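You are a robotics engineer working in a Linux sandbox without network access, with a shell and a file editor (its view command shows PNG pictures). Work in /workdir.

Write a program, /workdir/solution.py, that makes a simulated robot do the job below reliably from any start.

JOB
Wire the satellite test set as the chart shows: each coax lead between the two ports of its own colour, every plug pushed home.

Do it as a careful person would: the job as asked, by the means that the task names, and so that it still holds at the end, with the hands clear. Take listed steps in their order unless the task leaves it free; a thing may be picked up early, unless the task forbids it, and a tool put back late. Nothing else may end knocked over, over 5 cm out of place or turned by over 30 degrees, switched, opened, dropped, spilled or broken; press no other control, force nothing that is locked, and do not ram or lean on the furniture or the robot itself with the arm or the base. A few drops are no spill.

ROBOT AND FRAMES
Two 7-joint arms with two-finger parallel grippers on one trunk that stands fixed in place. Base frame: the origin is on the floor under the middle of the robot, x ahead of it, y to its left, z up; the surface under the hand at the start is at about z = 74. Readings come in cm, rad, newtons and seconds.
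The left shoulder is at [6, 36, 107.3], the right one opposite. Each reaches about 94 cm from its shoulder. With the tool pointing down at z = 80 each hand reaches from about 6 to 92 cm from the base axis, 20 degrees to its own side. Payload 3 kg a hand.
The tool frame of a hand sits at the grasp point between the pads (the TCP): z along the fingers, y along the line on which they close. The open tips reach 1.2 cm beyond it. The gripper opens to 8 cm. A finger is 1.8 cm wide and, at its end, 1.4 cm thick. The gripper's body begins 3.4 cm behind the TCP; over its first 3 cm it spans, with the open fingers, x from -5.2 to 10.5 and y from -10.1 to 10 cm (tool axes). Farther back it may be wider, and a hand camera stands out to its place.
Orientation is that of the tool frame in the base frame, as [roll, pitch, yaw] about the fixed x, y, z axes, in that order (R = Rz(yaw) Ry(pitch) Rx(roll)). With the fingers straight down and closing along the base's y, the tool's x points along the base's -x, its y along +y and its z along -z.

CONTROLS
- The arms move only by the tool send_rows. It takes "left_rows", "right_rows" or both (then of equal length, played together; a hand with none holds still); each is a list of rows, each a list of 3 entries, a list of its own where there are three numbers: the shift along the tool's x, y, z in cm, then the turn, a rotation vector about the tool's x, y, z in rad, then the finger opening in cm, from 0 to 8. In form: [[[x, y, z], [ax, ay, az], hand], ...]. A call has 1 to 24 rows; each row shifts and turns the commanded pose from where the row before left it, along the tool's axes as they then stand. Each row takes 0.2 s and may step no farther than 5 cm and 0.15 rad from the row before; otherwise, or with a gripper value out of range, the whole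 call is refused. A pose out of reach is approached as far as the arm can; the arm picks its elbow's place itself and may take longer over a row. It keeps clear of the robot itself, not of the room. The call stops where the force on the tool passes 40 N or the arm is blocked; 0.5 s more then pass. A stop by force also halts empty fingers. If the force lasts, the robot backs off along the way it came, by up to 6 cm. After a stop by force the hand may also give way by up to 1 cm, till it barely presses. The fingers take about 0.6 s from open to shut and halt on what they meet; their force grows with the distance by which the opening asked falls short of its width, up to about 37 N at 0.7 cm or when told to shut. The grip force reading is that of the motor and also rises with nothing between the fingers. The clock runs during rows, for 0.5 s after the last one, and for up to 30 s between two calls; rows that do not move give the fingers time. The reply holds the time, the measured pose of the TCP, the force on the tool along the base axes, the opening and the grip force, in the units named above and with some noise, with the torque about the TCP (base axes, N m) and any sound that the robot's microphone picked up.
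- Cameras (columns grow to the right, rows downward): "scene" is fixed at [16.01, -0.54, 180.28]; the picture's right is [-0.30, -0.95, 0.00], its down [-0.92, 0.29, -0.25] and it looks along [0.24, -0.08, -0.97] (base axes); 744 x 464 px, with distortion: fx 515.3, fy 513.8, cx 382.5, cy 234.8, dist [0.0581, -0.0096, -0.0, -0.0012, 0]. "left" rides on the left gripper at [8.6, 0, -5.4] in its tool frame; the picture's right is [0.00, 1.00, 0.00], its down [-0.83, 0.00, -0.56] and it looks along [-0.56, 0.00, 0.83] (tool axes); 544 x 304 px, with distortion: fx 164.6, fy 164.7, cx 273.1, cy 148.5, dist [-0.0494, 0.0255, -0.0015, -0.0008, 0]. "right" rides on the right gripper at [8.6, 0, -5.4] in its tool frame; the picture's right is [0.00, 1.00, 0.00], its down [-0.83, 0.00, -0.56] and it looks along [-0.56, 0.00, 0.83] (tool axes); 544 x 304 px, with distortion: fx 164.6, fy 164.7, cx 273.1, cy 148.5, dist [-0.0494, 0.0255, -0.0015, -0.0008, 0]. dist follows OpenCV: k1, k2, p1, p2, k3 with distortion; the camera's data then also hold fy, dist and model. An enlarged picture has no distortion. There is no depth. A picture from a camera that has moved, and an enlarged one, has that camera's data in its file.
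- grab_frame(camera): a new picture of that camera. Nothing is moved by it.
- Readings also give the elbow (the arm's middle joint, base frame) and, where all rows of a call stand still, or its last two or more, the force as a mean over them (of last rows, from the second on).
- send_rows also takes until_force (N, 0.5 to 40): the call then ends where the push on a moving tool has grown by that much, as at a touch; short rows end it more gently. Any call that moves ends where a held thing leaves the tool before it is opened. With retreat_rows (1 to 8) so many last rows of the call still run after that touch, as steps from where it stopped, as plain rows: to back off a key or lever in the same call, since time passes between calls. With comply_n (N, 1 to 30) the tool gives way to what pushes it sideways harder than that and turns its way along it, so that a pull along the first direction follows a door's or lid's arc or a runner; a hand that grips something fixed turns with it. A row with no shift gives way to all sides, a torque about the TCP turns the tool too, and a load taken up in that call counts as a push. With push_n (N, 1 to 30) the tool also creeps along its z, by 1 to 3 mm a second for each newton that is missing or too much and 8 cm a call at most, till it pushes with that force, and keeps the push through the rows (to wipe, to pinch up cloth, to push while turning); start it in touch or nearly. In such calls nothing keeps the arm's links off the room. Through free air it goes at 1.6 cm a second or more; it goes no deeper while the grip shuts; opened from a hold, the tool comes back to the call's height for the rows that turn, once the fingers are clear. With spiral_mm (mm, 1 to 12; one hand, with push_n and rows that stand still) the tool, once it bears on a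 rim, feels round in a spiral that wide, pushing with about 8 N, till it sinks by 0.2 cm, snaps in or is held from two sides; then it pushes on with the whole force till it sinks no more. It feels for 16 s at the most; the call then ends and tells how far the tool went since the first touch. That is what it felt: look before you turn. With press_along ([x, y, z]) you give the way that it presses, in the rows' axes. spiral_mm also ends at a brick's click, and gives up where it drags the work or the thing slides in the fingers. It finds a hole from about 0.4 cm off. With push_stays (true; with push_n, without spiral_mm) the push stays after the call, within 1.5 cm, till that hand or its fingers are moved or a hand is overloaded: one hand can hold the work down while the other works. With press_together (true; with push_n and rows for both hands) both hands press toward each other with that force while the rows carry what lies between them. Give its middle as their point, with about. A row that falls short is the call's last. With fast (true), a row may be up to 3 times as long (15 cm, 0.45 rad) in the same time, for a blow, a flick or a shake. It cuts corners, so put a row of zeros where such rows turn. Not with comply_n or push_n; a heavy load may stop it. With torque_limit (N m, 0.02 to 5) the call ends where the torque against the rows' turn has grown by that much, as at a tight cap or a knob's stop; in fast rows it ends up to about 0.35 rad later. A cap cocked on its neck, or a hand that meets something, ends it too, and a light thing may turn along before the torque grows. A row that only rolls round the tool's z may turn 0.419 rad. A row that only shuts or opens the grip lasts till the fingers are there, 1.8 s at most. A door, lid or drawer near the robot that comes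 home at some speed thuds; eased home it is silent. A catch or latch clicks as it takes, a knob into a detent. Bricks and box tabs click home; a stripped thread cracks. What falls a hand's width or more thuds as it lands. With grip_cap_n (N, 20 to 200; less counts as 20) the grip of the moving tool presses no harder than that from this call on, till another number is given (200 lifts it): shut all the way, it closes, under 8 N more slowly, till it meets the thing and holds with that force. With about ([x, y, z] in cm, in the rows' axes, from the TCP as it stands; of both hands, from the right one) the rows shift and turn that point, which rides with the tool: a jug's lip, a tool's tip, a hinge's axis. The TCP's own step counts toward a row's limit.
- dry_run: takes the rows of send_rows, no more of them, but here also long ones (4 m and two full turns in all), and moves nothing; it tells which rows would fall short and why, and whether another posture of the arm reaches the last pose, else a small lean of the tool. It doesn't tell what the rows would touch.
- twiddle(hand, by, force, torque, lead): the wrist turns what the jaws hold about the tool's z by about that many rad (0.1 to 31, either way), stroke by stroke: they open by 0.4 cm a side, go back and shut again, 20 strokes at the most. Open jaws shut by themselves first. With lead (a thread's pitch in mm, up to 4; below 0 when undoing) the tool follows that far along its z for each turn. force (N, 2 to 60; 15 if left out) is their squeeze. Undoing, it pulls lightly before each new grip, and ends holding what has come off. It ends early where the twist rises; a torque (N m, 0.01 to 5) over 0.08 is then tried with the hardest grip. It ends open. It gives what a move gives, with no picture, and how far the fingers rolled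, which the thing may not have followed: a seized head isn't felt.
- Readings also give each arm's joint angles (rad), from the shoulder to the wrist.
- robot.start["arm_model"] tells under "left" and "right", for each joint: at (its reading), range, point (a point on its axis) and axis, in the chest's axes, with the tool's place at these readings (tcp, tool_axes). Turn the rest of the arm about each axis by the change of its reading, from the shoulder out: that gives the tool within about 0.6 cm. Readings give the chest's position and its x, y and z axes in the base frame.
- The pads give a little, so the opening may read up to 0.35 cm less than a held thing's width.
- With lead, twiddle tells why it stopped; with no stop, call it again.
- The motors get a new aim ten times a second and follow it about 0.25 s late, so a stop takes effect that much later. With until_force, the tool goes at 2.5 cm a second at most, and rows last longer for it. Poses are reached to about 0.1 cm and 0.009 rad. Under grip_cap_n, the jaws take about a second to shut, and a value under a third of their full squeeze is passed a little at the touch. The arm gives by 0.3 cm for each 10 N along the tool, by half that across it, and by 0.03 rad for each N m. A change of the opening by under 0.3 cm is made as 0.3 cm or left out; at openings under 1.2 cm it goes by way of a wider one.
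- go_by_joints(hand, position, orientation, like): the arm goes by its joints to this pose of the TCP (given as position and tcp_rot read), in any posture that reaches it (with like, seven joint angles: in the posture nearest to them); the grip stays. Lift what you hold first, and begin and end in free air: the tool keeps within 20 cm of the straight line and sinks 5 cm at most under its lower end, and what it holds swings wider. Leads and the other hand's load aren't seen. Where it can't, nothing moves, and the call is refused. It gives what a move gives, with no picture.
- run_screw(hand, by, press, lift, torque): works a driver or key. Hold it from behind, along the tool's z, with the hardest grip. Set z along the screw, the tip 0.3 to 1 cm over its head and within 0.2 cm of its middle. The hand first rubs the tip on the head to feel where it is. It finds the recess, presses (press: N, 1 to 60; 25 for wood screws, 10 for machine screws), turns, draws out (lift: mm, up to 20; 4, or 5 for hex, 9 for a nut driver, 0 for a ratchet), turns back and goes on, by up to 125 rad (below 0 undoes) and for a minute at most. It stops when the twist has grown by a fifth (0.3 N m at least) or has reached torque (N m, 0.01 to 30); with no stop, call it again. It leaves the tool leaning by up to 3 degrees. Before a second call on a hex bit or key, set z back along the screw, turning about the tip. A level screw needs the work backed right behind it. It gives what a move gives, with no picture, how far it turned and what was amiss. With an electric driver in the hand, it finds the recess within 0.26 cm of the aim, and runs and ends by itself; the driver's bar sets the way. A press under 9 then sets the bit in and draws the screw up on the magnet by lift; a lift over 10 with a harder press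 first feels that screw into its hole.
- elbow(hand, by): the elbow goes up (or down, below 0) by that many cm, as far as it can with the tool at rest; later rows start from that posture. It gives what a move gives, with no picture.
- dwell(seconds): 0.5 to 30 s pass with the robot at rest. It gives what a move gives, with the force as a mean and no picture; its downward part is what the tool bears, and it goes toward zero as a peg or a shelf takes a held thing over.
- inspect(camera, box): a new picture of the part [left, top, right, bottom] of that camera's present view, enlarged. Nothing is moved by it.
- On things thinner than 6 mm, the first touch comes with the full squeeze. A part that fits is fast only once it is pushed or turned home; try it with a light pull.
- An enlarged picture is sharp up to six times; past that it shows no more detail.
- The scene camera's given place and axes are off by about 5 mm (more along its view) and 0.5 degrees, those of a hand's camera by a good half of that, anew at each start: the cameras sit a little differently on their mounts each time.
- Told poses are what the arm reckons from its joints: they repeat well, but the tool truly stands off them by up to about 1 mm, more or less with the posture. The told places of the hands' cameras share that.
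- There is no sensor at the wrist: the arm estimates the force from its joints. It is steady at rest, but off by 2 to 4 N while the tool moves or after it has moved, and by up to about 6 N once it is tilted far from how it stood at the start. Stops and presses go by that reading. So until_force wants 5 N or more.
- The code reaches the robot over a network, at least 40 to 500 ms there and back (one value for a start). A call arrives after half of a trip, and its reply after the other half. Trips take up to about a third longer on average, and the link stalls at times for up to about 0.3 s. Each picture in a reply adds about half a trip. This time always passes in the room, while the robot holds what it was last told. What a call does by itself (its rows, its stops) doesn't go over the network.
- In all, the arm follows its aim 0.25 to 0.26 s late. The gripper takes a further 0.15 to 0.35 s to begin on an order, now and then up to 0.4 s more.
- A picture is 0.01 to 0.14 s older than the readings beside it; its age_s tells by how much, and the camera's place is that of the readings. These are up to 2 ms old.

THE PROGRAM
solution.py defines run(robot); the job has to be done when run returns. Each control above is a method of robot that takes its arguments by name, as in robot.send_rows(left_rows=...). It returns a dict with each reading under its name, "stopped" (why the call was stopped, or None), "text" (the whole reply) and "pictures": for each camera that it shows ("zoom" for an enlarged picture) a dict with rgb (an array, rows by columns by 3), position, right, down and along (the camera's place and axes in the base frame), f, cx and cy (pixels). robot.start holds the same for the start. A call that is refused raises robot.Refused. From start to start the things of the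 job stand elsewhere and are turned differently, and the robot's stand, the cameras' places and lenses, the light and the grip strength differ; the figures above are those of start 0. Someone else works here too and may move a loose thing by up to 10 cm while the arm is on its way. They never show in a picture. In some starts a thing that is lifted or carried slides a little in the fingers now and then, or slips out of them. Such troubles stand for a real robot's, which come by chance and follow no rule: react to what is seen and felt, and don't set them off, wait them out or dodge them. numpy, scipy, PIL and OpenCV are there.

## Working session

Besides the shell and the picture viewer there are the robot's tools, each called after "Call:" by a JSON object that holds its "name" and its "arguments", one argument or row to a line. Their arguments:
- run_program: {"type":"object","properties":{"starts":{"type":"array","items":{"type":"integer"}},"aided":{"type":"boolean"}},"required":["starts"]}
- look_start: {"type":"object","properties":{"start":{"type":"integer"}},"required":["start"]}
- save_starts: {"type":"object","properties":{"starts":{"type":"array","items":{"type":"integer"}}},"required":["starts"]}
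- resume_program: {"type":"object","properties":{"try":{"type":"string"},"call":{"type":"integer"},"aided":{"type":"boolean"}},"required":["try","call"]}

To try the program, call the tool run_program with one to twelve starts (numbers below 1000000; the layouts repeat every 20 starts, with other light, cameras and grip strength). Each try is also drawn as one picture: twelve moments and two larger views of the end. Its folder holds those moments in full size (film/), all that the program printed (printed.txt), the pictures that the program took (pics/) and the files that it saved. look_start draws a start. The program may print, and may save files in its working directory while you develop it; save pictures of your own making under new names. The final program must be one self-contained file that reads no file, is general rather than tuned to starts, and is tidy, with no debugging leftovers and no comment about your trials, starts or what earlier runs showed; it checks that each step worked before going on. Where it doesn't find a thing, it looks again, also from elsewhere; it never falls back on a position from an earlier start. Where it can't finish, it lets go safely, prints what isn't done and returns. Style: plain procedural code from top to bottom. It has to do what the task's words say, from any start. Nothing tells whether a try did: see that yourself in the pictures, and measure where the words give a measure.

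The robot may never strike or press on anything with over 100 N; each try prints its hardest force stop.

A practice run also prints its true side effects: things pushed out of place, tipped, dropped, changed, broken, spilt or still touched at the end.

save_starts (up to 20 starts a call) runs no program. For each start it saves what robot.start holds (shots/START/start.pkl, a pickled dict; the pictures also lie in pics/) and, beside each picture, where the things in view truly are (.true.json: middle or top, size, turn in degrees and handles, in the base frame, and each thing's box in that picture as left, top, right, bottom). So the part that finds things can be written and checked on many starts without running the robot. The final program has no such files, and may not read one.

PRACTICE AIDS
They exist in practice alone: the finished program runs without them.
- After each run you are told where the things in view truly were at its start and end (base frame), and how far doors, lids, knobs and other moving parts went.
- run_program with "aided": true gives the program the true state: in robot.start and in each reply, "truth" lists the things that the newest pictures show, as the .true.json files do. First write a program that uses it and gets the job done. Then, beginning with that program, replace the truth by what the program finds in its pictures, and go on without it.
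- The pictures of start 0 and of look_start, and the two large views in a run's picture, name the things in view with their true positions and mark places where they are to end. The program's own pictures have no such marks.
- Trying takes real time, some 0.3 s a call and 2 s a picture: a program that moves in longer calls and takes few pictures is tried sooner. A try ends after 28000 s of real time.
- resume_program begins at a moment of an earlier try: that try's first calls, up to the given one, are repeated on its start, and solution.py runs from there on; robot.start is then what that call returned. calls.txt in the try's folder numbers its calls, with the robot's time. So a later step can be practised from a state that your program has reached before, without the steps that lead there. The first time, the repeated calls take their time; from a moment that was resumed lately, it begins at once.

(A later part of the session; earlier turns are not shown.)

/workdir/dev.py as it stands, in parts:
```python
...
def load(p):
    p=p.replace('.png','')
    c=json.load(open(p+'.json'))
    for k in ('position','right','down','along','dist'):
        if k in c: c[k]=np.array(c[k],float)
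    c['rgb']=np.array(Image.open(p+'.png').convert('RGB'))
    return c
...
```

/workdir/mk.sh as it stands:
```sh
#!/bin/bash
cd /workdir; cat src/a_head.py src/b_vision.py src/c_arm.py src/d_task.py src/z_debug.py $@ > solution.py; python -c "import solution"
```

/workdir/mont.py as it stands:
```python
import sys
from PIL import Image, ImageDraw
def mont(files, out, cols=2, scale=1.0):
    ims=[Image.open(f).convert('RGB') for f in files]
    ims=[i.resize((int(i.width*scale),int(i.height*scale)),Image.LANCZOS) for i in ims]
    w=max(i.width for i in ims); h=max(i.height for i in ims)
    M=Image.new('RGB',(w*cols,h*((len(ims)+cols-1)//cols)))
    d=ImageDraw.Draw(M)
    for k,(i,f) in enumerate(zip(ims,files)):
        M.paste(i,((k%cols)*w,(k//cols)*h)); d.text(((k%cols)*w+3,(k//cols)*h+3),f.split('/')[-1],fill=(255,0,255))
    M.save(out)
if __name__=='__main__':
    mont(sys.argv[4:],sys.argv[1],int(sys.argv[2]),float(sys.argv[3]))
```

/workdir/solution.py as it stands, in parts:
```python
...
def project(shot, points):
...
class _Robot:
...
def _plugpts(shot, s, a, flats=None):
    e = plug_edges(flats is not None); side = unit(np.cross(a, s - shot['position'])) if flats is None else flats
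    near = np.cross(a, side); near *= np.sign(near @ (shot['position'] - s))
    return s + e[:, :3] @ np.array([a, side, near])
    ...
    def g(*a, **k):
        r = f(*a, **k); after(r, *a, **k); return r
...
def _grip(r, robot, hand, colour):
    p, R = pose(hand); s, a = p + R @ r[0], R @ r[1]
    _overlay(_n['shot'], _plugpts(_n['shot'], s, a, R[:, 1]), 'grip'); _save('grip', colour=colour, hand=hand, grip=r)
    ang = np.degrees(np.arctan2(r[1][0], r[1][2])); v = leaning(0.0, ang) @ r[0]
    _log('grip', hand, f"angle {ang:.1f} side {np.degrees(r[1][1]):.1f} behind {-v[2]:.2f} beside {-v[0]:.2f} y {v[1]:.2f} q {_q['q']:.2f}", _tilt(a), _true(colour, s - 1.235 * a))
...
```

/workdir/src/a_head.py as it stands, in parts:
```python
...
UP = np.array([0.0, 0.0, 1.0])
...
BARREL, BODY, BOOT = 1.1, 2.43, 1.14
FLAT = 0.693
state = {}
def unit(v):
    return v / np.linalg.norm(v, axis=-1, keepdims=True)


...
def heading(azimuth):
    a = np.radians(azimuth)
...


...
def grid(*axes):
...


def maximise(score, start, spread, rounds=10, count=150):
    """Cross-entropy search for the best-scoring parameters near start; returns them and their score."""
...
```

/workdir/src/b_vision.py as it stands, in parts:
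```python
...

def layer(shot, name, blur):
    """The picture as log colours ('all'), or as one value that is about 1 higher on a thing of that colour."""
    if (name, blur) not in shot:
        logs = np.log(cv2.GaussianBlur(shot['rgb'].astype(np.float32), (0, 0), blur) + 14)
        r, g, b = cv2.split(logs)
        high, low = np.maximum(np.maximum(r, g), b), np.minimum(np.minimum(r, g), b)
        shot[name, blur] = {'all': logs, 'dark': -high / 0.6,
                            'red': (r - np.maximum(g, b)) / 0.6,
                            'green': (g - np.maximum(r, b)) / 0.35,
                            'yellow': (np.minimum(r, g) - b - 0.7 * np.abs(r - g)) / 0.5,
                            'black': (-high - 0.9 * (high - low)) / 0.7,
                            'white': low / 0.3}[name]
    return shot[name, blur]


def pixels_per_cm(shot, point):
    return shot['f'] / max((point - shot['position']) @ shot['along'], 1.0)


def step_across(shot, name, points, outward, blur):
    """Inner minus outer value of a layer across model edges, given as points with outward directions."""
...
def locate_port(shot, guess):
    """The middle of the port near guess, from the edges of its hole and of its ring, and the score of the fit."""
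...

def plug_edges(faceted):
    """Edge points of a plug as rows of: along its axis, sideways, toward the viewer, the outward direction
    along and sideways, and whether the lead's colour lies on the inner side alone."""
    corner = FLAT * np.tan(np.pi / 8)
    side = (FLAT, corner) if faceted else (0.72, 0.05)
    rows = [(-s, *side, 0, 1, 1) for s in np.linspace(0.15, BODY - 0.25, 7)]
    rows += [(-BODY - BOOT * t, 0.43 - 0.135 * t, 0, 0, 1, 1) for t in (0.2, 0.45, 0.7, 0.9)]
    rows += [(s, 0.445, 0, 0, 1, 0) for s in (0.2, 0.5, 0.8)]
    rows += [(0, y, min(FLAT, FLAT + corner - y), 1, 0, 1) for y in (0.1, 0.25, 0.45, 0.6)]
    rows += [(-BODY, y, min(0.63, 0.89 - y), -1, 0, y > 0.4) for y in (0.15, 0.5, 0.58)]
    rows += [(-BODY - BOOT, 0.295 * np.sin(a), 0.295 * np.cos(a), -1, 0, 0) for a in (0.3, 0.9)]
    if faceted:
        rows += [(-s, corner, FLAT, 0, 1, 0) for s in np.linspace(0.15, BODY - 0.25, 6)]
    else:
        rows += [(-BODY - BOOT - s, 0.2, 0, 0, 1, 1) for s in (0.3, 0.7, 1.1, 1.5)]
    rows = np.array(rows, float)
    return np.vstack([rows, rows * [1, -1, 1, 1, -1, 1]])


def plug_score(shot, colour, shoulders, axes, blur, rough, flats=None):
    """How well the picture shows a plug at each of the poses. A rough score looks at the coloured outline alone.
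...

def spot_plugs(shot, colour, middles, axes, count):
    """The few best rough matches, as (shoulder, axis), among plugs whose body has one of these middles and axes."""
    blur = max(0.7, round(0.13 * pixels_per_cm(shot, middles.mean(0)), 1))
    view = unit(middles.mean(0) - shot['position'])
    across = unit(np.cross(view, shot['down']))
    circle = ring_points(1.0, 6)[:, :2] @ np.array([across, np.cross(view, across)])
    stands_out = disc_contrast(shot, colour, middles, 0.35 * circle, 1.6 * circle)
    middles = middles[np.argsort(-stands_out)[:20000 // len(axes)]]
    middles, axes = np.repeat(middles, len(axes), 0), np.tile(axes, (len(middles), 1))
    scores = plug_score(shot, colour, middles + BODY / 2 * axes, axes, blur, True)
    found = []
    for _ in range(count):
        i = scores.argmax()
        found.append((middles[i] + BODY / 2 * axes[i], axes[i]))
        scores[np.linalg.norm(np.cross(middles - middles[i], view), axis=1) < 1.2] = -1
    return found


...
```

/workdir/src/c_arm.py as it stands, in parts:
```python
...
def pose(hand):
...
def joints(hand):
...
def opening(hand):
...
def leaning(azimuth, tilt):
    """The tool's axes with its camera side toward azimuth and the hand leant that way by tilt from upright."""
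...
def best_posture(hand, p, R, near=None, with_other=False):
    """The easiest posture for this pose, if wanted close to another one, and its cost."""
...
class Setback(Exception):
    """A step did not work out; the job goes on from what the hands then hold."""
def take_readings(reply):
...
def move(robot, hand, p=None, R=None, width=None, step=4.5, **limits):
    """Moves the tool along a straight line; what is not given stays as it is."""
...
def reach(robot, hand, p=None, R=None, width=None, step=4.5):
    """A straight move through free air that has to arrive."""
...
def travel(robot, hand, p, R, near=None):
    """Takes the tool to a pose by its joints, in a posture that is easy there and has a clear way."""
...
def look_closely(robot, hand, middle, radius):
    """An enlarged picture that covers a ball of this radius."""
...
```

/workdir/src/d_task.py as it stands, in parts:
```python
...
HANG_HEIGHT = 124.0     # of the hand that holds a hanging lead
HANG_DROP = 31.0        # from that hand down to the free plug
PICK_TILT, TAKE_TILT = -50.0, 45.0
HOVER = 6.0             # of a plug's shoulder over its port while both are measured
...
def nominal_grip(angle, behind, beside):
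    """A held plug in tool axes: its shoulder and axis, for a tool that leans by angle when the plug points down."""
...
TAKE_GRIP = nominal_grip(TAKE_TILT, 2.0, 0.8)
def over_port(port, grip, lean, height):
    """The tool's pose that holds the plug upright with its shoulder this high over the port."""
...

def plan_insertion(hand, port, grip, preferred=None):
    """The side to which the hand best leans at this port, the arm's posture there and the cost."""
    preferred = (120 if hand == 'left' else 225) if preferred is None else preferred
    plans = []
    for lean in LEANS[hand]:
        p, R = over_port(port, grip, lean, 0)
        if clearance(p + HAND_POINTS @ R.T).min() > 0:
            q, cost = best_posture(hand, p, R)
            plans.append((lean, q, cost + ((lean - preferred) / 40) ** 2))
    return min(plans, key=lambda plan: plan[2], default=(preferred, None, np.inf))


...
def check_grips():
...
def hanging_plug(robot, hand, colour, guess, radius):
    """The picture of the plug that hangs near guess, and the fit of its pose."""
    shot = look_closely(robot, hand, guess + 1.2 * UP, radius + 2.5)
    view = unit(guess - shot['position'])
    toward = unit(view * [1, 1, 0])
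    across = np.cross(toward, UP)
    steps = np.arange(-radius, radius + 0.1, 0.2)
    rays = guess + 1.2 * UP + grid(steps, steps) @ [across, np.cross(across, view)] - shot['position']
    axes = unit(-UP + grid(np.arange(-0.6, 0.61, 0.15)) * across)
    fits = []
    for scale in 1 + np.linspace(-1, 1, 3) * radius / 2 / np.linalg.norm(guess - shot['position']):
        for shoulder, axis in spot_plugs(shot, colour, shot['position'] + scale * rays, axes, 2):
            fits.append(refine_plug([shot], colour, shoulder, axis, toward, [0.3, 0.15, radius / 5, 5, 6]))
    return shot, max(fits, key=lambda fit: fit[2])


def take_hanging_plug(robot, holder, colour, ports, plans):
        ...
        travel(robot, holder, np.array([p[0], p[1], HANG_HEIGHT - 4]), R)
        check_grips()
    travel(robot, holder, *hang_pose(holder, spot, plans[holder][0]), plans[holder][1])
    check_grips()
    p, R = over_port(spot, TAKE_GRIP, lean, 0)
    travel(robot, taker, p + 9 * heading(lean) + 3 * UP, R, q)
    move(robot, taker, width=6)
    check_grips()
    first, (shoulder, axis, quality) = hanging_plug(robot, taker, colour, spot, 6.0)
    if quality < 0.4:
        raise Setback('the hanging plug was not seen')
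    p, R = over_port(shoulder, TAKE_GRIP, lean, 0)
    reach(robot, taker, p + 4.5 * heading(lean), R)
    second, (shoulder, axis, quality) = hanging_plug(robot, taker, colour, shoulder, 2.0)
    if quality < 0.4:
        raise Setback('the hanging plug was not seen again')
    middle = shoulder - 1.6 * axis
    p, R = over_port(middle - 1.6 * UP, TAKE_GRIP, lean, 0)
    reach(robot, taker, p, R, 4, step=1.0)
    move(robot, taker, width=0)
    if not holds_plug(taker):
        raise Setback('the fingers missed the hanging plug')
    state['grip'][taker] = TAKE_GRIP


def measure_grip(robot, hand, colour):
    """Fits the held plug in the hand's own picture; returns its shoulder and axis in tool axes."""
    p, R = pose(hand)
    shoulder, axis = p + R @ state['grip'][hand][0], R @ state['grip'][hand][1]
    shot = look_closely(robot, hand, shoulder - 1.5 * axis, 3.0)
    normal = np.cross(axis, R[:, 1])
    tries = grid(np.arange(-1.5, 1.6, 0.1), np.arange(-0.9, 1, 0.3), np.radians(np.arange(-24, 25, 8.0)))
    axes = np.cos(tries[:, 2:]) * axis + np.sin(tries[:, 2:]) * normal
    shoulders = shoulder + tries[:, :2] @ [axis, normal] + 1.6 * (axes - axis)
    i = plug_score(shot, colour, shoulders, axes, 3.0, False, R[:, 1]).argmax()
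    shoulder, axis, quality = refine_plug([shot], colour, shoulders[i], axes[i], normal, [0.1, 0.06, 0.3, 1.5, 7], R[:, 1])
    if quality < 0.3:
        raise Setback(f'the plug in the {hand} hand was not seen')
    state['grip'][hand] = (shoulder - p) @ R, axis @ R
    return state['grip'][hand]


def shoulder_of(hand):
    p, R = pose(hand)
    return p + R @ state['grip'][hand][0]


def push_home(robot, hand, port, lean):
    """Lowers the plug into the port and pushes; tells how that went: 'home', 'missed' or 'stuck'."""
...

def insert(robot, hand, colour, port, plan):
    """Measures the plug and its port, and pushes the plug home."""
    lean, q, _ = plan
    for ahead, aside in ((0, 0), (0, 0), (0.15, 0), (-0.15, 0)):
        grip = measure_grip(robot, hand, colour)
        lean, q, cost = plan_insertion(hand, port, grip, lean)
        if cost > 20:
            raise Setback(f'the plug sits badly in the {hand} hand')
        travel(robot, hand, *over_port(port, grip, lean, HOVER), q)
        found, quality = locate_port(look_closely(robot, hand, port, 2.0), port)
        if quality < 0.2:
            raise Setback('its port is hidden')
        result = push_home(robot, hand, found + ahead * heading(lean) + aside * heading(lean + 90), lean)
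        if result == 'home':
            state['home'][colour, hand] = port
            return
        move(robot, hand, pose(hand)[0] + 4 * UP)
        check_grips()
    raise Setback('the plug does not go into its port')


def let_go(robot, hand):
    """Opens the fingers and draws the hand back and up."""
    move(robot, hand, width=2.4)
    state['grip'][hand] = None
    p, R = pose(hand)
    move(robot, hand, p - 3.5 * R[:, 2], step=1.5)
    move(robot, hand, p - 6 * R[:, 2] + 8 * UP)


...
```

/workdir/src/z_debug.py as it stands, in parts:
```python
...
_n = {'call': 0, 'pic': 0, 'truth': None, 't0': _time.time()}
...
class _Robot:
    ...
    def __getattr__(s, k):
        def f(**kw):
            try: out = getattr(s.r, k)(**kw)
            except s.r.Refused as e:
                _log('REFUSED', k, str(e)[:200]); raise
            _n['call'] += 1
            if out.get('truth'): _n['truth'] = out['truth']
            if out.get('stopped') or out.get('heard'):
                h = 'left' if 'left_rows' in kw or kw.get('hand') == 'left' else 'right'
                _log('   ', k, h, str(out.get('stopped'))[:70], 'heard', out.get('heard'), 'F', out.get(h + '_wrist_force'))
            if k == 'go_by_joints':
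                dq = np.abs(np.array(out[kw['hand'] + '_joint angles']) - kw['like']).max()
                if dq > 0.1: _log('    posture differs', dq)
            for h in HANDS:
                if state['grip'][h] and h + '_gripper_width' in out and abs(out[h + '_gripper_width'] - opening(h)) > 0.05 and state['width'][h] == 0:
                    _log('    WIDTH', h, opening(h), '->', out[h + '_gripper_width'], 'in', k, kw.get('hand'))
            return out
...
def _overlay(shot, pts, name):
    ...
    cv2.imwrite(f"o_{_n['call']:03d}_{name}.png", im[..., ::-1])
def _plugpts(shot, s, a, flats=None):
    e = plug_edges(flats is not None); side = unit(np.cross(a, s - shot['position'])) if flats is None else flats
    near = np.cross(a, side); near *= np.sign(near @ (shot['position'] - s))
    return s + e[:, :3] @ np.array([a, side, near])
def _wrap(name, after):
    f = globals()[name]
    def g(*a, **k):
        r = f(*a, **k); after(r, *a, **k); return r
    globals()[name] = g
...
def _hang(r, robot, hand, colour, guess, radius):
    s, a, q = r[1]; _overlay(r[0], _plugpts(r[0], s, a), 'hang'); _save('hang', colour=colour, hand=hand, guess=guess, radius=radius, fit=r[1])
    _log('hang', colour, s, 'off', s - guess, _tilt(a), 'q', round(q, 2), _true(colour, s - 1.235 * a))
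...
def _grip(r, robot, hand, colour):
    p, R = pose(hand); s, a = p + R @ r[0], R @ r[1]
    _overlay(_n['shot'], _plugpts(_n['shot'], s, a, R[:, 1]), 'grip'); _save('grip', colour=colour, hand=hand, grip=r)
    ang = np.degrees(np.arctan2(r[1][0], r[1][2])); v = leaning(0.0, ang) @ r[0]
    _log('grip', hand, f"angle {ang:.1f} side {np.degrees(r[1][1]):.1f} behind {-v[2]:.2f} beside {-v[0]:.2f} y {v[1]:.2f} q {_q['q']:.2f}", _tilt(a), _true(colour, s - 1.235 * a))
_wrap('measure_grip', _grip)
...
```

Call:
{"name": "run_program", "arguments": {
  "starts": [0],
  "aided": true
}}

```text
start 0: the program ran to its end; ended at 199 s after 92 calls; force stops 0; side effects: sat black lead a is still touched; sat black lead b is still touched; picture: runs/012_start0/film.png
truly, at the start (base frame, cm): black coax lead middle [65.3, 26.2, 74.3]; black coax plug middle [59.9, 16.4, 74.7], turned -17.0 degrees; black coax plug middle [64.5, 15.1, 74.7], turned -17.0 degrees; green coax lead middle [43.4, 28.6, 74.3]; green coax plug middle [40.0, 18.0, 74.7], turned -5.0 degrees; green coax plug middle [44.8, 17.6, 74.7], turned -5.0 degrees; red coax lead middle [54.0, 27.5, 74.3]; red coax plug middle [50.6, 16.8, 74.7], turned -5.0 degrees; red coax plug middle [55.4, 16.4, 74.7], turned -5.0 degrees; yellow coax lead middle [69.0, -45.4, 74.3]; yellow coax plug middle [62.6, -36.2, 74.7], turned 22.0 degrees; yellow coax plug middle [67.1, -34.4, 74.7], turned 22.0 degrees; white coax lead middle [45.0, -49.2, 74.3]; white coax plug middle [44.4, -38.0, 74.7], turned -9.0 degrees; white coax plug middle [49.1, -38.8, 74.7], turned -9.0 degrees; wiring chart middle [78.2, -3.4, 87.3], turned -87.0 degrees
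truly, at the end (base frame, cm): black coax lead middle [64.4, -7.8, 97.0]; black coax plug middle [60.5, 0.9, 101.4], turned 129.0 degrees; black coax plug middle [60.1, -15.3, 84.2], turned -54.0 degrees; green coax lead middle [43.4, 28.6, 74.3]; green coax plug middle [40.0, 18.0, 74.7], turned -5.0 degrees; green coax plug middle [44.8, 17.6, 74.7], turned -5.0 degrees; red coax lead middle [51.6, -8.2, 82.9]; red coax plug middle [59.7, -12.1, 79.1], turned -23.0 degrees; red coax plug middle [53.2, 1.3, 81.5], turned 122.0 degrees; yellow coax lead middle [69.0, -45.4, 74.3]; yellow coax plug middle [62.6, -36.2, 74.7], turned 22.0 degrees; yellow coax plug middle [67.1, -34.4, 74.7], turned 22.0 degrees; white coax lead middle [45.0, -49.2, 74.3]; white coax plug middle [44.4, -38.0, 74.7], turned -9.0 degrees; white coax plug middle [49.1, -38.8, 74.7], turned -9.0 degrees; wiring chart middle [78.3, -3.4, 87.3], turned -87.0 degrees
rt [53.23  1.17 80.23] off [ 0.05 -0.07  0.03] q 0.59
[46 107s]     send_rows left None heard snap F [-4.2, 1.6, 33.9]
[46 110s] push left HOME lean 100.0 shoulder-port [ 0.03  0.05 -0.03]
[52 120s] found black [(array([64.21, 14.11, 74.69]), -104, np.float64(0.61)), (array([59.53, 15.49, 74.69]), -108, np.float64(0.58))]
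[56 133s]     send_rows left stopped in row 5 (left hand): the force on the tool changed by as much heard None F [-1.4, 0.1, 3.5]
[58 139s] picked black left [60.02 17.14 89.45] 1.29
[63 153s] hang black [ 63.12 -14.23  91.68] off [ 3.38  1.52 -1.32] tilt 7.3 az 60 q 0.65 err [ 0.14 -0.86 -0.09] true tilt 8 yaw -49.0
[65 158s] hang black [ 60.15 -15.86  91.67] off [-2.97 -1.63 -0.02] tilt 3.3 az 131 q 0.7 err [-0.01 -0.01 -0.  ] true tilt 3 yaw -53.0
[69 165s] grip right angle 44.7 side 0.3 behind 1.95 beside 0.38 y -0.01 q 0.62 tilt 0.4 az 95 err [-0.02  0.01  0.  ] true tilt 0 yaw -54.0
[71 168s] port [ 59.87 -15.56  77.78] off [0.13 0.19 0.08] q 0.56
[73 171s]     send_rows right stopped in row 5 (right hand): the force on the tool changed by as muc heard None F [-2.7, -1.2, 2.4]
[73 173s] push right MISSED lean 220.0 shoulder-port [-0.01 -0.02  1.16]
[75 174s] grip right angle 46.3 side -0.1 behind 1.99 beside 0.25 y -0.04 q 0.64 tilt 1.6 az -138 err [-0.07 -0.1  -0.02] true tilt 0 yaw -54.0
[77 177s] port [ 59.88 -15.55  77.78] off [0.14 0.2  0.08] q 0.55
[79 179s]     send_rows right stopped in row 5 (right hand): the force on the tool changed by as muc heard None F [-2.0, 0.4, 1.9]
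[79 181s] push right MISSED lean 220.0 shoulder-port [-0.03  0.05  1.11]
[81 182s] grip right angle 49.3 side -0.1 behind 1.96 beside 0.19 y -0.02 q 0.65 tilt 3.2 az -136 err [-0.2  -0.14 -0.01] true tilt 1 yaw -54.0
[83 185s] port [ 59.88 -15.57  77.8 ] off [0.14 0.18 0.1 ] q 0.53
[85 187s]     send_rows right stopped in row 5 (right hand): the force on the tool changed by as muc heard None F [-1.8, 2.7, 3.5]
[85 189s] push right MISSED lean 220.0 shoulder-port [-0.03  0.03  1.1 ]
[87 191s] grip right angle 49.0 side -0.2 behind 2.00 beside 0.23 y -0.01 q 0.64 tilt 0.1 az 161 err [-0.19 -0.1  -0.05] true tilt 4 yaw -54.0
[89 193s] port [ 59.87 -15.56  77.79] off [0.13 0.19 0.09] q 0.53
[91 196s]     send_rows right stopped in row 5 (right hand): the force on the tool changed by as muc heard None F [-1.5, 0.8, 0.9]
[91 198s] push right MISSED lean 220.0 shoulder-port [-0.02  0.01  1.08]
[92 199s] END the plug does not go into its port
[92 199s] real 390
```

```bash
cd /workdir; head -22 runs/012_start0/printed.txt | cut -c1-200; ls runs/012_start0/o_*; python mont.py v/m.png 3 0.66 runs/012_start0/o_0{2,3}*.png runs/012_start0/o_0{63,65,69,71,87,89}*.png
```

```text
[0 0s] offset {'left': array([-0.04,  0.08, -0.03]), 'right': array([-0.25, -0.07,  0.01])}
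[4 4s] board [ 51.93 -10.01   0.11] chart [69.11 -4.19  3.23] {'red': 'left', 'black': 'left', 'yellow': 'right', 'green': 'left', 'white': 'right'}
[7 22s] found red [(array([50.63, 15.77, 74.69]), -95, np.float64(0.66)), (array([55.39, 15.37, 74.69]), -95, np.float64(0.66))]
[14 44s] picked red left [55.34 17.23 89.47] 1.29
[17 52s]     posture differs 0.1091179722177964
[19 58s] hang red [ 61.59 -12.9   92.  ] off [ 1.86 -0.75 -1.  ] tilt 1.0 az 97 q 0.75 err [ 0.49  0.37 -0.07] true tilt 2 yaw -35.0
[21 63s] hang red [ 61.27 -13.09  92.13] off [-0.32 -0.19  0.13] tilt 3.5 az 54 q 0.74 err [0.13 0.15 0.06] true tilt 2 yaw -35.0
[24 69s]     posture differs 0.3233267056453559
[25 72s] grip right angle 43.5 side 0.1 behind 2.14 beside 1.06 y -0.04 q 0.66 tilt 1.8 az 38 err [0.05 0.04 0.01] true tilt 1 yaw -27.0
[27 75s] port [ 59.84 -12.    77.81] off [0.1  0.15 0.11] q 0.57
[29 77s]     send_rows right stopped in row 4 (right hand): the force on the tool changed by as muc heard None F [-2.9, 1.7, 3.6]
[29 78s] push right MISSED lean 225.0 shoulder-port [-0.06  0.    1.1 ]
[31 80s] grip right angle 44.5 side 0.0 behind 2.13 beside 1.05 y -0.02 q 0.67 tilt 1.0 az -127 err [0.07 0.   0.04] true tilt 1 yaw -22.0
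[33 82s] port [ 59.85 -12.    77.8 ] off [0.12 0.15 0.1 ] q 0.56
[36 87s]     send_rows right None heard snap F [-8.3, -4.2, 31.8]
[36 89s] push right HOME lean 225.0 shoulder-port [-0.03 -0.    0.04]
[41 99s] grip left angle 41.0 side -0.3 behind 2.02 beside 1.01 y -0.00 q 0.63 tilt 0.9 az 130 err [ 0.03 -0.12  0.02] true tilt 2 yaw 132.0
[43 103s] port [53.23  1.17 80.23] off [ 0.05 -0.07  0.03] q 0.59
[46 107s]     send_rows left None heard snap F [-4.2, 1.6, 33.9]
[46 110s] push left HOME lean 100.0 shoulder-port [ 0.03  0.05 -0.03]
[52 120s] found black [(array([64.21, 14.11, 74.69]), -104, np.float64(0.61)), (array([59.53, 15.49, 74.69]), -108, np.float64(0.58))]
[56 133s]     send_rows left stopped in row 5 (left hand): the force on the tool changed by as much heard None F [-1.4, 0.1, 3.5]
runs/012_start0/o_019_hang.png
runs/012_start0/o_021_hang.png
runs/012_start0/o_025_grip.png
runs/012_start0/o_027_port.png
runs/012_start0/o_031_grip.png
runs/012_start0/o_033_port.png
runs/012_start0/o_041_grip.png
runs/012_start0/o_043_port.png
runs/012_start0/o_063_hang.png
runs/012_start0/o_065_hang.png
runs/012_start0/o_069_grip.png
runs/012_start0/o_071_port.png
runs/012_start0/o_075_grip.png
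runs/012_start0/o_077_port.png
runs/012_start0/o_081_grip.png
runs/012_start0/o_083_port.png
runs/012_start0/o_087_grip.png
runs/012_start0/o_089_port.png
```

View /workdir/v/m.png

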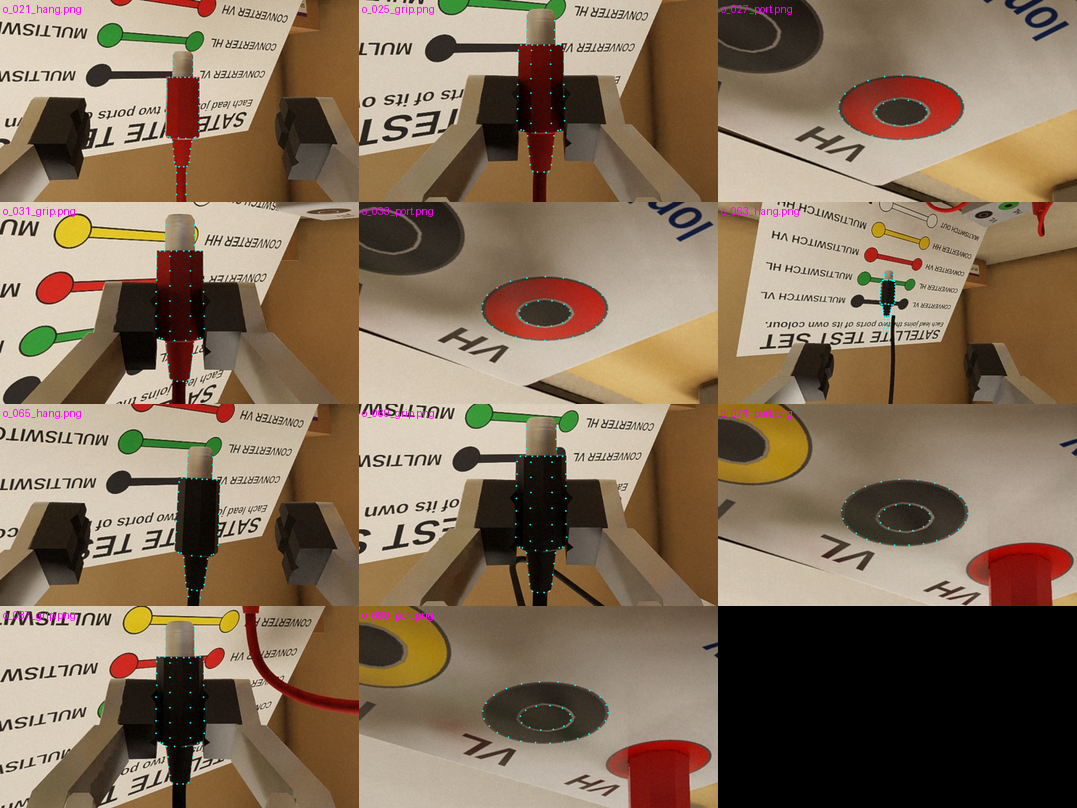

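```bash
cd /workdir; cat > ov.py <<'E'
from solution import *
from solution import _plugpts
import pickle, glob
from PIL import Image
def big(shot,pts,k=2,gamma=0.6,crop=True):
    im=(255*(shot['rgb']/255.)**gamma).astype(np.uint8)
    im=cv2.resize(im,None,fx=k,fy=k,interpolation=cv2.INTER_CUBIC); uv=(project(shot,pts)+.5)*k-.5
    for u in uv: cv2.circle(im,tuple(int(v) for v in u.round()),1,(0,255,255),-1)
    u=int(np.clip(uv[:,0].mean(),65*k,(544-65)*k))
    return im[:,u-65*k:u+65*k] if crop else im
def gripim(d,g=None,k=2):
    p,R=d['poses'][d['hand']]; g=g or d['grip']
    return big(d['shot'],_plugpts(d['shot'],p+R@g[0],R@g[1],R[:,1]),k)
E
python - <<'E'
exec(open('ov.py').read())
D=[pickle.load(open(f'runs/012_start0/d_{n:03d}_grip.pkl','rb')) for n in (25,41,69,87)]
Image.fromarray(np.hstack([gripim(d) for d in D])).save('v/a.png'); print(D[0]['shot']['f'])
E
```

```text
510.9
```

View /workdir/v/a.png

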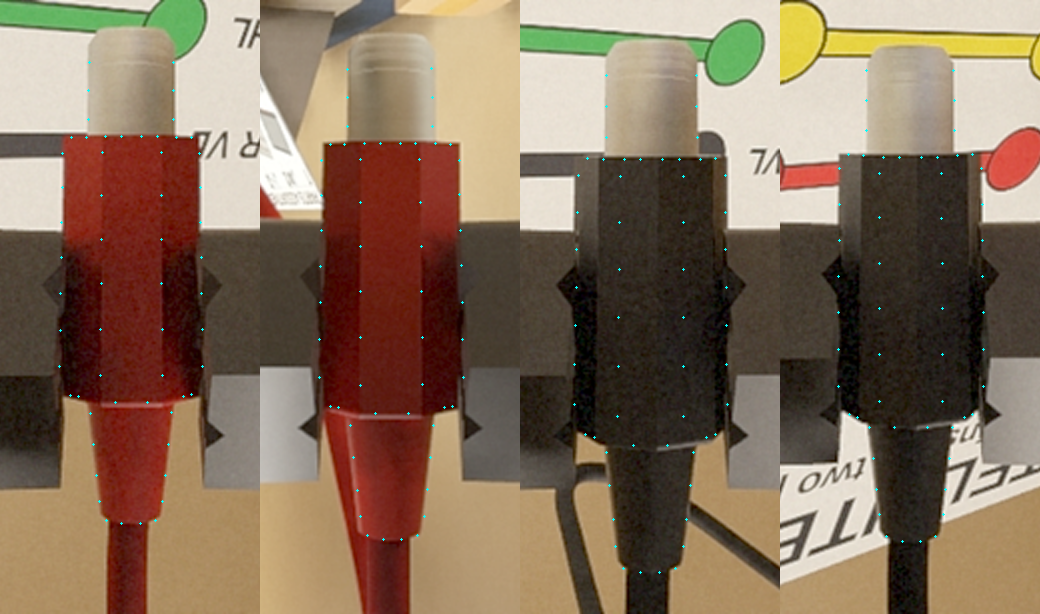

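```bash
cd /workdir; sed -n 58,66p runs/012_start0/calls.txt | cut -c1-80; cat > ex3.py <<'E'
def run(robot):
    print(robot.start.get('t'), robot.start.get('left_position'))
    r = robot.grab_frame(camera='right')
    for i in range(45):
        r = robot.dwell(seconds=0.5)
        T = r.get('truth'); T = T['things'] if isinstance(T, dict) else T
        print(r['t'], [(t['centre'], t['tilt']) for t in T if t['name'] == 'black coax plug' and t['centre'][2] < 105], end=' ' if i % 3 < 2 else '\n')
E
cp ex3.py solution.py
```

```text
58 138.6 s send_rows
59 142.0 s go_by_joints
60 146.6 s go_by_joints
61 150.6 s go_by_joints
62 152.6 s send_rows
63 153.1 s inspect
64 158.0 s send_rows
65 158.5 s inspect
66 161.5 s send_rows
```

Call:
{"name": "resume_program", "arguments": {
  "try": "runs/012_start0",
  "call": 61,
  "aided": true
}}

```text
start 0: the program ran to its end; ended at 219 s after 46 calls; force stops 0; side effects: sat black lead a is still touched; picture: runs/013_start0/film.png
truly, at the start (base frame, cm): black coax lead middle [65.3, 26.2, 74.3]; black coax plug middle [59.9, 16.4, 74.7], turned -17.0 degrees; black coax plug middle [64.5, 15.1, 74.7], turned -17.0 degrees; green coax lead middle [43.4, 28.6, 74.3]; green coax plug middle [40.0, 18.0, 74.7], turned -5.0 degrees; green coax plug middle [44.8, 17.6, 74.7], turned -5.0 degrees; red coax lead middle [54.0, 27.5, 74.3]; red coax plug middle [50.6, 16.8, 74.7], turned -5.0 degrees; red coax plug middle [55.4, 16.4, 74.7], turned -5.0 degrees; yellow coax lead middle [69.0, -45.4, 74.3]; yellow coax plug middle [62.6, -36.2, 74.7], turned 22.0 degrees; yellow coax plug middle [67.1, -34.4, 74.7], turned 22.0 degrees; white coax lead middle [45.0, -49.2, 74.3]; white coax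 plug middle [44.4, -38.0, 74.7], turned -9.0 degrees; white coax plug middle [49.1, -38.8, 74.7], turned -9.0 degrees; wiring chart middle [78.2, -3.4, 87.3], turned -87.0 degrees
truly, at the end (base frame, cm): black coax lead middle [61.0, -15.7, 112.4]; black coax plug middle [59.0, -13.1, 123.2], turned 129.0 degrees; black coax plug middle [60.0, -16.3, 92.9], turned -54.0 degrees; green coax lead middle [43.4, 28.6, 74.3]; green coax plug middle [40.0, 18.0, 74.7], turned -5.0 degrees; green coax plug middle [44.8, 17.6, 74.7], turned -5.0 degrees; red coax lead middle [51.7, -8.5, 84.6]; red coax plug middle [59.7, -12.1, 79.1], turned -23.0 degrees; red coax plug middle [53.2, 1.3, 81.5], turned 122.0 degrees; yellow coax lead middle [69.0, -45.4, 74.3]; yellow coax plug middle [62.6, -36.2, 74.7], turned 22.0 degrees; yellow coax plug middle [67.1, -34.4, 74.7], turned 22.0 degrees; white coax lead middle [45.0, -49.2, 74.3]; white coax plug middle [44.4, -38.0, 74.7], turned -9.0 degrees; white coax plug middle [49.1, -38.8, 74.7], turned -9.0 degrees; wiring chart middle [78.3, -3.4, 87.3], turned -87.0 degrees
150.6 [58.66, -11.9, 123.99]
152.9 [([61.1, -20.5, 93.4], 5)] 154.4 [([61.5, -17.8, 93.0], 1)] 155.9 [([61.1, -13.7, 92.9], 7)]
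157.4 [([60.5, -15.2, 92.8], 5)] 158.9 [([60.1, -16.1, 92.9], 3)] 160.5 [([60.0, -16.3, 92.9], 3)]
162.1 [([60.0, -16.3, 92.9], 3)] 163.6 [([60.0, -16.3, 92.9], 3)] 165.1 [([60.0, -16.3, 92.9], 3)]
166.6 [([60.0, -16.3, 92.9], 3)] 168.1 [([60.0, -16.3, 92.9], 3)] 169.6 [([60.0, -16.3, 92.9], 3)]
171.1 [([60.0, -16.3, 92.9], 3)] 172.6 [([60.0, -16.3, 92.9], 3)] 174.1 [([60.0, -16.3, 92.9], 3)]
175.6 [([60.0, -16.3, 92.9], 3)] 177.1 [([60.0, -16.3, 92.9], 3)] 178.6 [([60.0, -16.3, 92.9], 3)]
180.1 [([60.0, -16.3, 92.9], 3)] 181.6 [([60.0, -16.3, 92.9], 3)] 183.1 [([60.0, -16.3, 92.9], 3)]
184.5 [([60.0, -16.3, 92.9], 3)] 186.0 [([60.0, -16.3, 92.9], 3)] 187.6 [([60.0, -16.3, 92.9], 3)]
189.1 [([60.0, -16.3, 92.9], 3)] 190.5 [([60.0, -16.3, 92.9], 3)] 192.0 [([60.0, -16.3, 92.9], 3)]
193.6 [([60.0, -16.3, 92.9], 3)] 195.1 [([60.0, -16.3, 92.9], 3)] 196.6 [([60.0, -16.3, 92.9], 3)]
198.1 [([60.0, -16.3, 92.9], 3)] 199.6 [([60.0, -16.3, 92.9], 3)] 201.1 [([60.0, -16.3, 92.9], 3)]
202.6 [([60.0, -16.3, 92.9], 3)] 204.1 [([60.0, -16.3, 92.9], 3)] 205.6 [([60.0, -16.3, 92.9], 3)]
207.1 [([60.0, -16.3, 92.9], 3)] 208.6 [([60.0, -16.3, 92.9], 3)] 210.2 [([60.0, -16.3, 92.9], 3)]
211.7 [([60.0, -16.3, 92.9], 3)] 213.2 [([60.0, -16.3, 92.9], 3)] 214.7 [([60.0, -16.3, 92.9], 3)]
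216.2 [([60.0, -16.3, 92.9], 3)] 217.7 [([60.0, -16.3, 92.9], 3)] 219.2 [([60.0, -16.3, 92.9], 3)]
```

```bash
cd /workdir; python - <<'E'
s=open('src/b_vision.py').read()
old=s[s.index("def plug_edges"):s.index("def spot_plugs")]
new='''def plug_edges(held):
    """Edge points of a plug, one a row: the place along its axis, the angle round it (0 faces the viewer), the radius,
    the shape there (0 round, 1 on a face of the body, 2 on a ridge), the outward direction (along the axis and
    sideways), and whether the lead's colour ends there. A held plug has its sides partly hidden by the fingers."""
    rows = [(-s, 86, FLAT, 2, 0, 1, 1) for s in np.linspace(0.12, 0.85 if held else BODY - 0.25, 6)]
    rows += [(-s, 22, FLAT, 2, 0, 1, 0) for s in np.linspace(0.15, BODY - 0.25, 4)]
    rows += [(-BODY - BOOT * t, 88, 0.43 - 0.135 * t, 0, 0, 1, 1) for t in (0.2, 0.45, 0.7, 0.9)]
    rows += [(-BODY - BOOT - s, 90, 0.2, 0, 0, 1, 1) for s in ((0.3,) if held else (0.3, 0.7, 1.1, 1.5))]
    rows += [(s, 87, 0.445, 0, 0, 1, 0) for s in (0.15, 0.35, 0.55, 0.8)]
    rows += [(BARREL, angle, 0.34, 0, 1, 0, 0) for angle in (10, 35)]
    rows += [(0, angle, FLAT, 1, 1, 0, 1) for angle in (6, 18, 30, 48, 60)]
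    rows += [(-BODY, angle, 0.63, 1, -1, 0, angle > 40) for angle in (15, 50, 62)]
    rows += [(-BODY - BOOT, angle, 0.295, 0, -1, 0, 0) for angle in (12, 35, 55)]
    rows = np.array(rows, float)
    return np.vstack([rows, rows * [1, -1, 1, 1, 1, -1, 1]])


def plug_points(shot, edges, shoulders, axes, rolls):
    """Where these edge points lie, and their outward directions, for each of the poses."""
    side = unit(np.cross(axes, shoulders - shot['position']))
    basis = np.stack([axes, side, np.cross(axes, side)], 1)
    along, angle, radius, shape = edges[:, :4].T
    off_ridge = (angle - rolls[:, None]) % 45 - 22.5
    angle = np.radians(angle - off_ridge * (shape == 2))
    radius = radius / np.cos(np.radians((22.5 - abs(off_ridge) * (shape == 1)) * (shape > 0)))
    places = np.stack([along + 0 * angle, radius * np.sin(angle), radius * np.cos(angle)], -1)
    return shoulders[:, None] + places @ basis, edges[:, 4:6] @ basis[:, :2]


def tint_score(shot, colour, shoulders, axes, blur, held=False):
    """For each pose, how well the lead's colour ends at the plug's outline."""
    edges = plug_edges(held)
    step = step_across(shot, colour, *plug_points(shot, edges[edges[:, 6] > 0], shoulders, axes, np.zeros(len(axes))), blur)
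    return (step / (abs(step) + 0.4)).mean(1)


def edge_score(shot, shoulders, axes, rolls, blur, held=False):
    """For each pose, how well the picture's edges lie on those of the plug."""
    step = step_across(shot, 'rgb', *plug_points(shot, plug_edges(held), shoulders, axes, rolls), blur)
    return np.log1p(np.linalg.norm(step, axis=-1) / 15).mean(1) / 2.5


def refine_plug(shot, colour, shoulder, axis, normal, spread, held=False):
    """Fits a plug's pose to the picture; returns its shoulder, its axis (toward the tip) and the score.
    spread tells how far it may lie off: along, sideways, along normal, and turned sideways and toward normal."""
    side = unit(np.cross(normal, axis))
    basis = np.array([axis, side, np.cross(axis, side)])
    spread = np.array(spread, float) * [1, 1, 1, np.pi / 180, np.pi / 180]
    scale = pixels_per_cm(shot, shoulder)

    def poses(x):
        axes = unit(axis + x[:, 3:5] @ basis[1:])
        return shoulder + x[:, :3] @ basis + 1.5 * (axes - axis), axes

    def score(x, blur, tint):
        fit = edge_score(shot, *poses(x), x[:, 5], blur, held)
        if tint:
            fit += tint * tint_score(shot, colour, *poses(x), blur, held)
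        return fit - 0.001 * ((x[:, :5] / np.maximum(spread, 1e-9)) ** 2).sum(1)

    best = np.zeros(6)
    for blur_cm, share, tint in ((0.1, 1.0, 0.6), (0.04, 0.4, 0.2), (0.02, 0.15, 0)):
        blur = max(0.7, round(blur_cm * scale, 1))
        best, sharpness = maximise(lambda x: score(x, blur, tint), best, share * np.r_[spread, 20])
    shoulders, axes = poses(best[None])
    tint = tint_score(shot, colour, shoulders, axes, max(0.7, round(0.04 * scale, 1)), held)[0]
    return shoulders[0], axes[0], (sharpness + tint) / 2


'''
s=s.replace(old,new)
s=s.replace("plug_score(shot, colour, middles + BODY / 2 * axes, axes, blur, True)","tint_score(shot, colour, middles + BODY / 2 * axes, axes, blur)")
s=s.replace("refine_plug([shot], ","refine_plug(shot, ")
old=s[s.index("def layer"):s.index("def pixels_per_cm")]
new='''def layer(shot, name, blur):
    """The blurred picture as it is ('rgb'), or as one value that is about 1 higher on a thing of that colour."""
    if (name, blur) not in shot:
        image = cv2.GaussianBlur(shot['rgb'].astype(np.float32), (0, 0), blur)
        r, g, b = cv2.split(np.log(image + 14))
        high, low = np.maximum(np.maximum(r, g), b), np.minimum(np.minimum(r, g), b)
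        shot[name, blur] = {'rgb': image, 'dark': -high / 0.6,
                            'red': (r - np.maximum(g, b)) / 0.6,
                            'green': (g - np.maximum(r, b)) / 0.35,
                            'yellow': (np.minimum(r, g) - b - 0.7 * np.abs(r - g)) / 0.5,
                            'black': (-high - 0.9 * (high - low)) / 0.7,
                            'white': low / 0.3}[name]
    return shot[name, blur]


'''
s=s.replace(old,new)
open('src/b_vision.py','w').write(s)

s=open('src/d_task.py').read()
s=s.replace("refine_plug([shot], ","refine_plug(shot, ").replace("HANG_DROP = 31.0","HANG_DROP = 32.0")
old=s[s.index("def measure_grip"):s.index("def shoulder_of")]
new='''def fit_held_plug(shot, colour, shoulder, axis, closing):
    """The pose of a plug that has been seen or taken at this pose between fingers that close along closing."""
    normal = np.cross(axis, closing)
    tries = grid(np.arange(-1.5, 1.6, 0.1), np.arange(-0.9, 1, 0.3), np.radians(np.arange(-24, 25, 8.0)), [0, 22.5])
    axes = np.cos(tries[:, 2:3]) * axis + np.sin(tries[:, 2:3]) * normal
    shoulders = shoulder + tries[:, :2] @ [axis, normal] + 1.6 * (axes - axis)
    scores = edge_score(shot, shoulders, axes, tries[:, 3], 3.0, True) + 0.4 * tint_score(shot, colour, shoulders, axes, 3.0, True)
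    i = (scores - 0.2 * tries[:, 2] ** 2).argmax()
    return refine_plug(shot, colour, shoulders[i], axes[i], normal, [0.1, 0.06, 0.3, 1.5, 7], True)


def measure_grip(robot, hand, colour):
    """Fits the held plug in the hand's own picture; returns its shoulder and axis in tool axes."""
    p, R = pose(hand)
    shoulder, axis = p + R @ state['grip'][hand][0], R @ state['grip'][hand][1]
    shot = look_closely(robot, hand, shoulder - 1.35 * axis, 2.9)
    shoulder, axis, quality = fit_held_plug(shot, colour, shoulder, axis, R[:, 1])
    if quality < 0.25:
        raise Setback(f'the plug in the {hand} hand was not seen')
    state['grip'][hand] = (shoulder - p) @ R, axis @ R
    return state['grip'][hand]


'''
s=s.replace(old,new)
old=s[s.index("    first, (shoulder, axis, quality) = hanging_plug"):s.index("    middle = shoulder - 1.6 * axis")]
new='''    take_readings(robot.dwell(seconds=5))
    check_grips()
    shoulder, axis, quality = hanging_plug(robot, taker, colour, spot, 6.0)
    if quality < 0.35:
        raise Setback('the hanging plug was not seen')
    for _ in range(6):
        p, R = over_port(shoulder, TAKE_GRIP, lean, 0)
        if np.linalg.norm(p + 5 * heading(lean) - pose(taker)[0]) > 2:
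            reach(robot, taker, p + 5 * heading(lean), R)
        before = shoulder
        shoulder, axis, quality = hanging_plug(robot, taker, colour, before, 3.0)
        if quality < 0.35:
            raise Setback('the hanging plug was not seen again')
        if np.linalg.norm(shoulder - before) < 0.4:
            break
        take_readings(robot.dwell(seconds=2))
        check_grips()
'''
s=s.replace(old,new)
s=s.replace("    return shot, max(fits, key=lambda fit: fit[2])","    return max(fits, key=lambda fit: fit[2])").replace("The picture of the plug that hangs near guess, and the fit of its pose.","The shoulder, axis and score of the plug that hangs near guess.")
old=s[s.index("def insert"):s.index("def let_go")]
new='''def insert(robot, hand, colour, port, plan):
    """Measures the plug and its port, and pushes the plug home."""
    lean, q, _ = plan
    for _ in range(2):
        grip = measure_grip(robot, hand, colour)
        lean, q, cost = plan_insertion(hand, port, grip, lean, joints(hand))
        if cost > 20:
            raise Setback(f'the plug sits badly in the {hand} hand')
        travel(robot, hand, *over_port(port, grip, lean, HOVER), q)
        found, quality = locate_port(look_closely(robot, hand, port, 2.0), port)
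        if quality < 0.2:
            raise Setback('its port is hidden')
        for ahead in (0, 0.15, -0.15, 0.3, -0.3):
            result = push_home(robot, hand, found + ahead * heading(lean), lean)
            check_grips()
            if result != 'missed':
                break
        if result == 'home':
            state['home'][colour, hand] = port
            return
        move(robot, hand, pose(hand)[0] + 4 * UP)
        check_grips()
    raise Setback('the plug does not go into its port')


'''
s=s.replace(old,new)
s=s.replace("def plan_insertion(hand, port, grip, preferred=None):","def plan_insertion(hand, port, grip, preferred=None, near=None):").replace("q, cost = best_posture(hand, p, R)\n            plans","q, cost = best_posture(hand, p, R, near)\n            plans")
open('src/d_task.py','w').write(s)

s=open('src/z_debug.py').read()
old=s[s.index("def _plugpts"):s.index("def _wrap")]
new='''def _plugpts(shot, s, a, held=False):
    rolls = np.arange(-22, 23, 1.0); n = len(rolls)
    roll = rolls[edge_score(shot, np.tile(s, (n, 1)), np.tile(a, (n, 1)), rolls, 1.0, held).argmax()]
    _n['roll'] = roll
    return plug_points(shot, plug_edges(held), s[None], a[None], np.array([roll]))[0][0]
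'''
s=s.replace(old,new)
s=s.replace("s, a, q = r[1]; _overlay(r[0], _plugpts(r[0], s, a), 'hang')","s, a, q = r; _overlay(_n['shot'], _plugpts(_n['shot'], s, a), 'hang')").replace("radius=radius, fit=r[1])","radius=radius, fit=r)")
s=s.replace("_plugpts(_n['shot'], s, a, R[:, 1])","_plugpts(_n['shot'], s, a, True)").replace("y {v[1]:.2f} q","y {v[1]:.2f} w {opening(hand)} roll {_n['roll']:.0f} q")
s=s.replace("str(out.get('stopped'))[:70]","str(out.get('stopped'))[:16]+str(out.get('stopped'))[-25:]")
open('src/z_debug.py','w').write(s)
s=open('ov.py').read().replace("R@g[1],R[:,1])","R@g[1],True)"); open('ov.py','w').write(s)
E
./mk.sh; cat > t9.py <<'E'
exec(open('ov.py').read())
import sys,time
ims=[]
for f in sorted(sum([glob.glob(a+'/d_*_grip.pkl') for a in sys.argv[1:]],[])):
    d=pickle.load(open(f,'rb')); p,R=d['poses'][d['hand']]; g=nominal_grip(43,2,0.8)
    t=time.time()
    s,a,q=fit_held_plug(d['shot'],d['colour'],p+R@g[0],R@g[1],R[:,1])
    g=((s-p)@R,a@R); ang=np.degrees(np.arctan2(g[1][0],g[1][2])); v=leaning(0.,ang)@g[0]
    T=d['truth']; T=T['things'] if isinstance(T,dict) else T
    c=s-1.235*a; tr=min([t for t in T if t['name']==d['colour']+' coax plug'],key=lambda t:np.linalg.norm(t['centre']-c))
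    e=c-tr['centre']; h=unit(R[:,0]*[1,1,0])
    ims.append(gripim(d,g))
    print(f[5:],d['colour'],d['hand'],f"ang {ang:.1f} behind {-v[2]:.2f} beside {-v[0]:.2f} q {q:.2f} tilt {np.degrees(np.arccos(-a[2])):.1f}/{tr['tilt']} away {-e@h:.2f} up {e[2]:.2f}",round(time.time()-t,1))
Image.fromarray(np.hstack(ims[-4:])).save('v/a.png')
E
python t9.py runs/012_start0
```

```text
012_start0/d_025_grip.pkl red right ang 44.4 behind 2.15 beside 0.98 q 0.69 tilt 0.9/1 away -0.02 up -0.01 0.4
012_start0/d_031_grip.pkl red right ang 44.6 behind 2.14 beside 0.96 q 0.73 tilt 1.2/1 away -0.04 up 0.03 0.4
012_start0/d_041_grip.pkl red left ang 42.0 behind 2.03 beside 0.88 q 0.55 tilt 1.8/2 away -0.02 up -0.00 0.4
012_start0/d_069_grip.pkl black right ang 47.8 behind 2.01 beside 0.16 q 0.66 tilt 2.9/0 away -0.27 up -0.06 0.3
012_start0/d_075_grip.pkl black right ang 44.9 behind 1.98 beside 0.29 q 0.71 tilt 0.2/0 away -0.05 up -0.00 0.4
012_start0/d_081_grip.pkl black right ang 45.1 behind 1.94 beside 0.35 q 0.71 tilt 1.0/1 away -0.03 up 0.03 0.5
012_start0/d_087_grip.pkl black right ang 44.9 behind 1.98 beside 0.37 q 0.71 tilt 4.1/4 away -0.02 up 0.00 0.4
```

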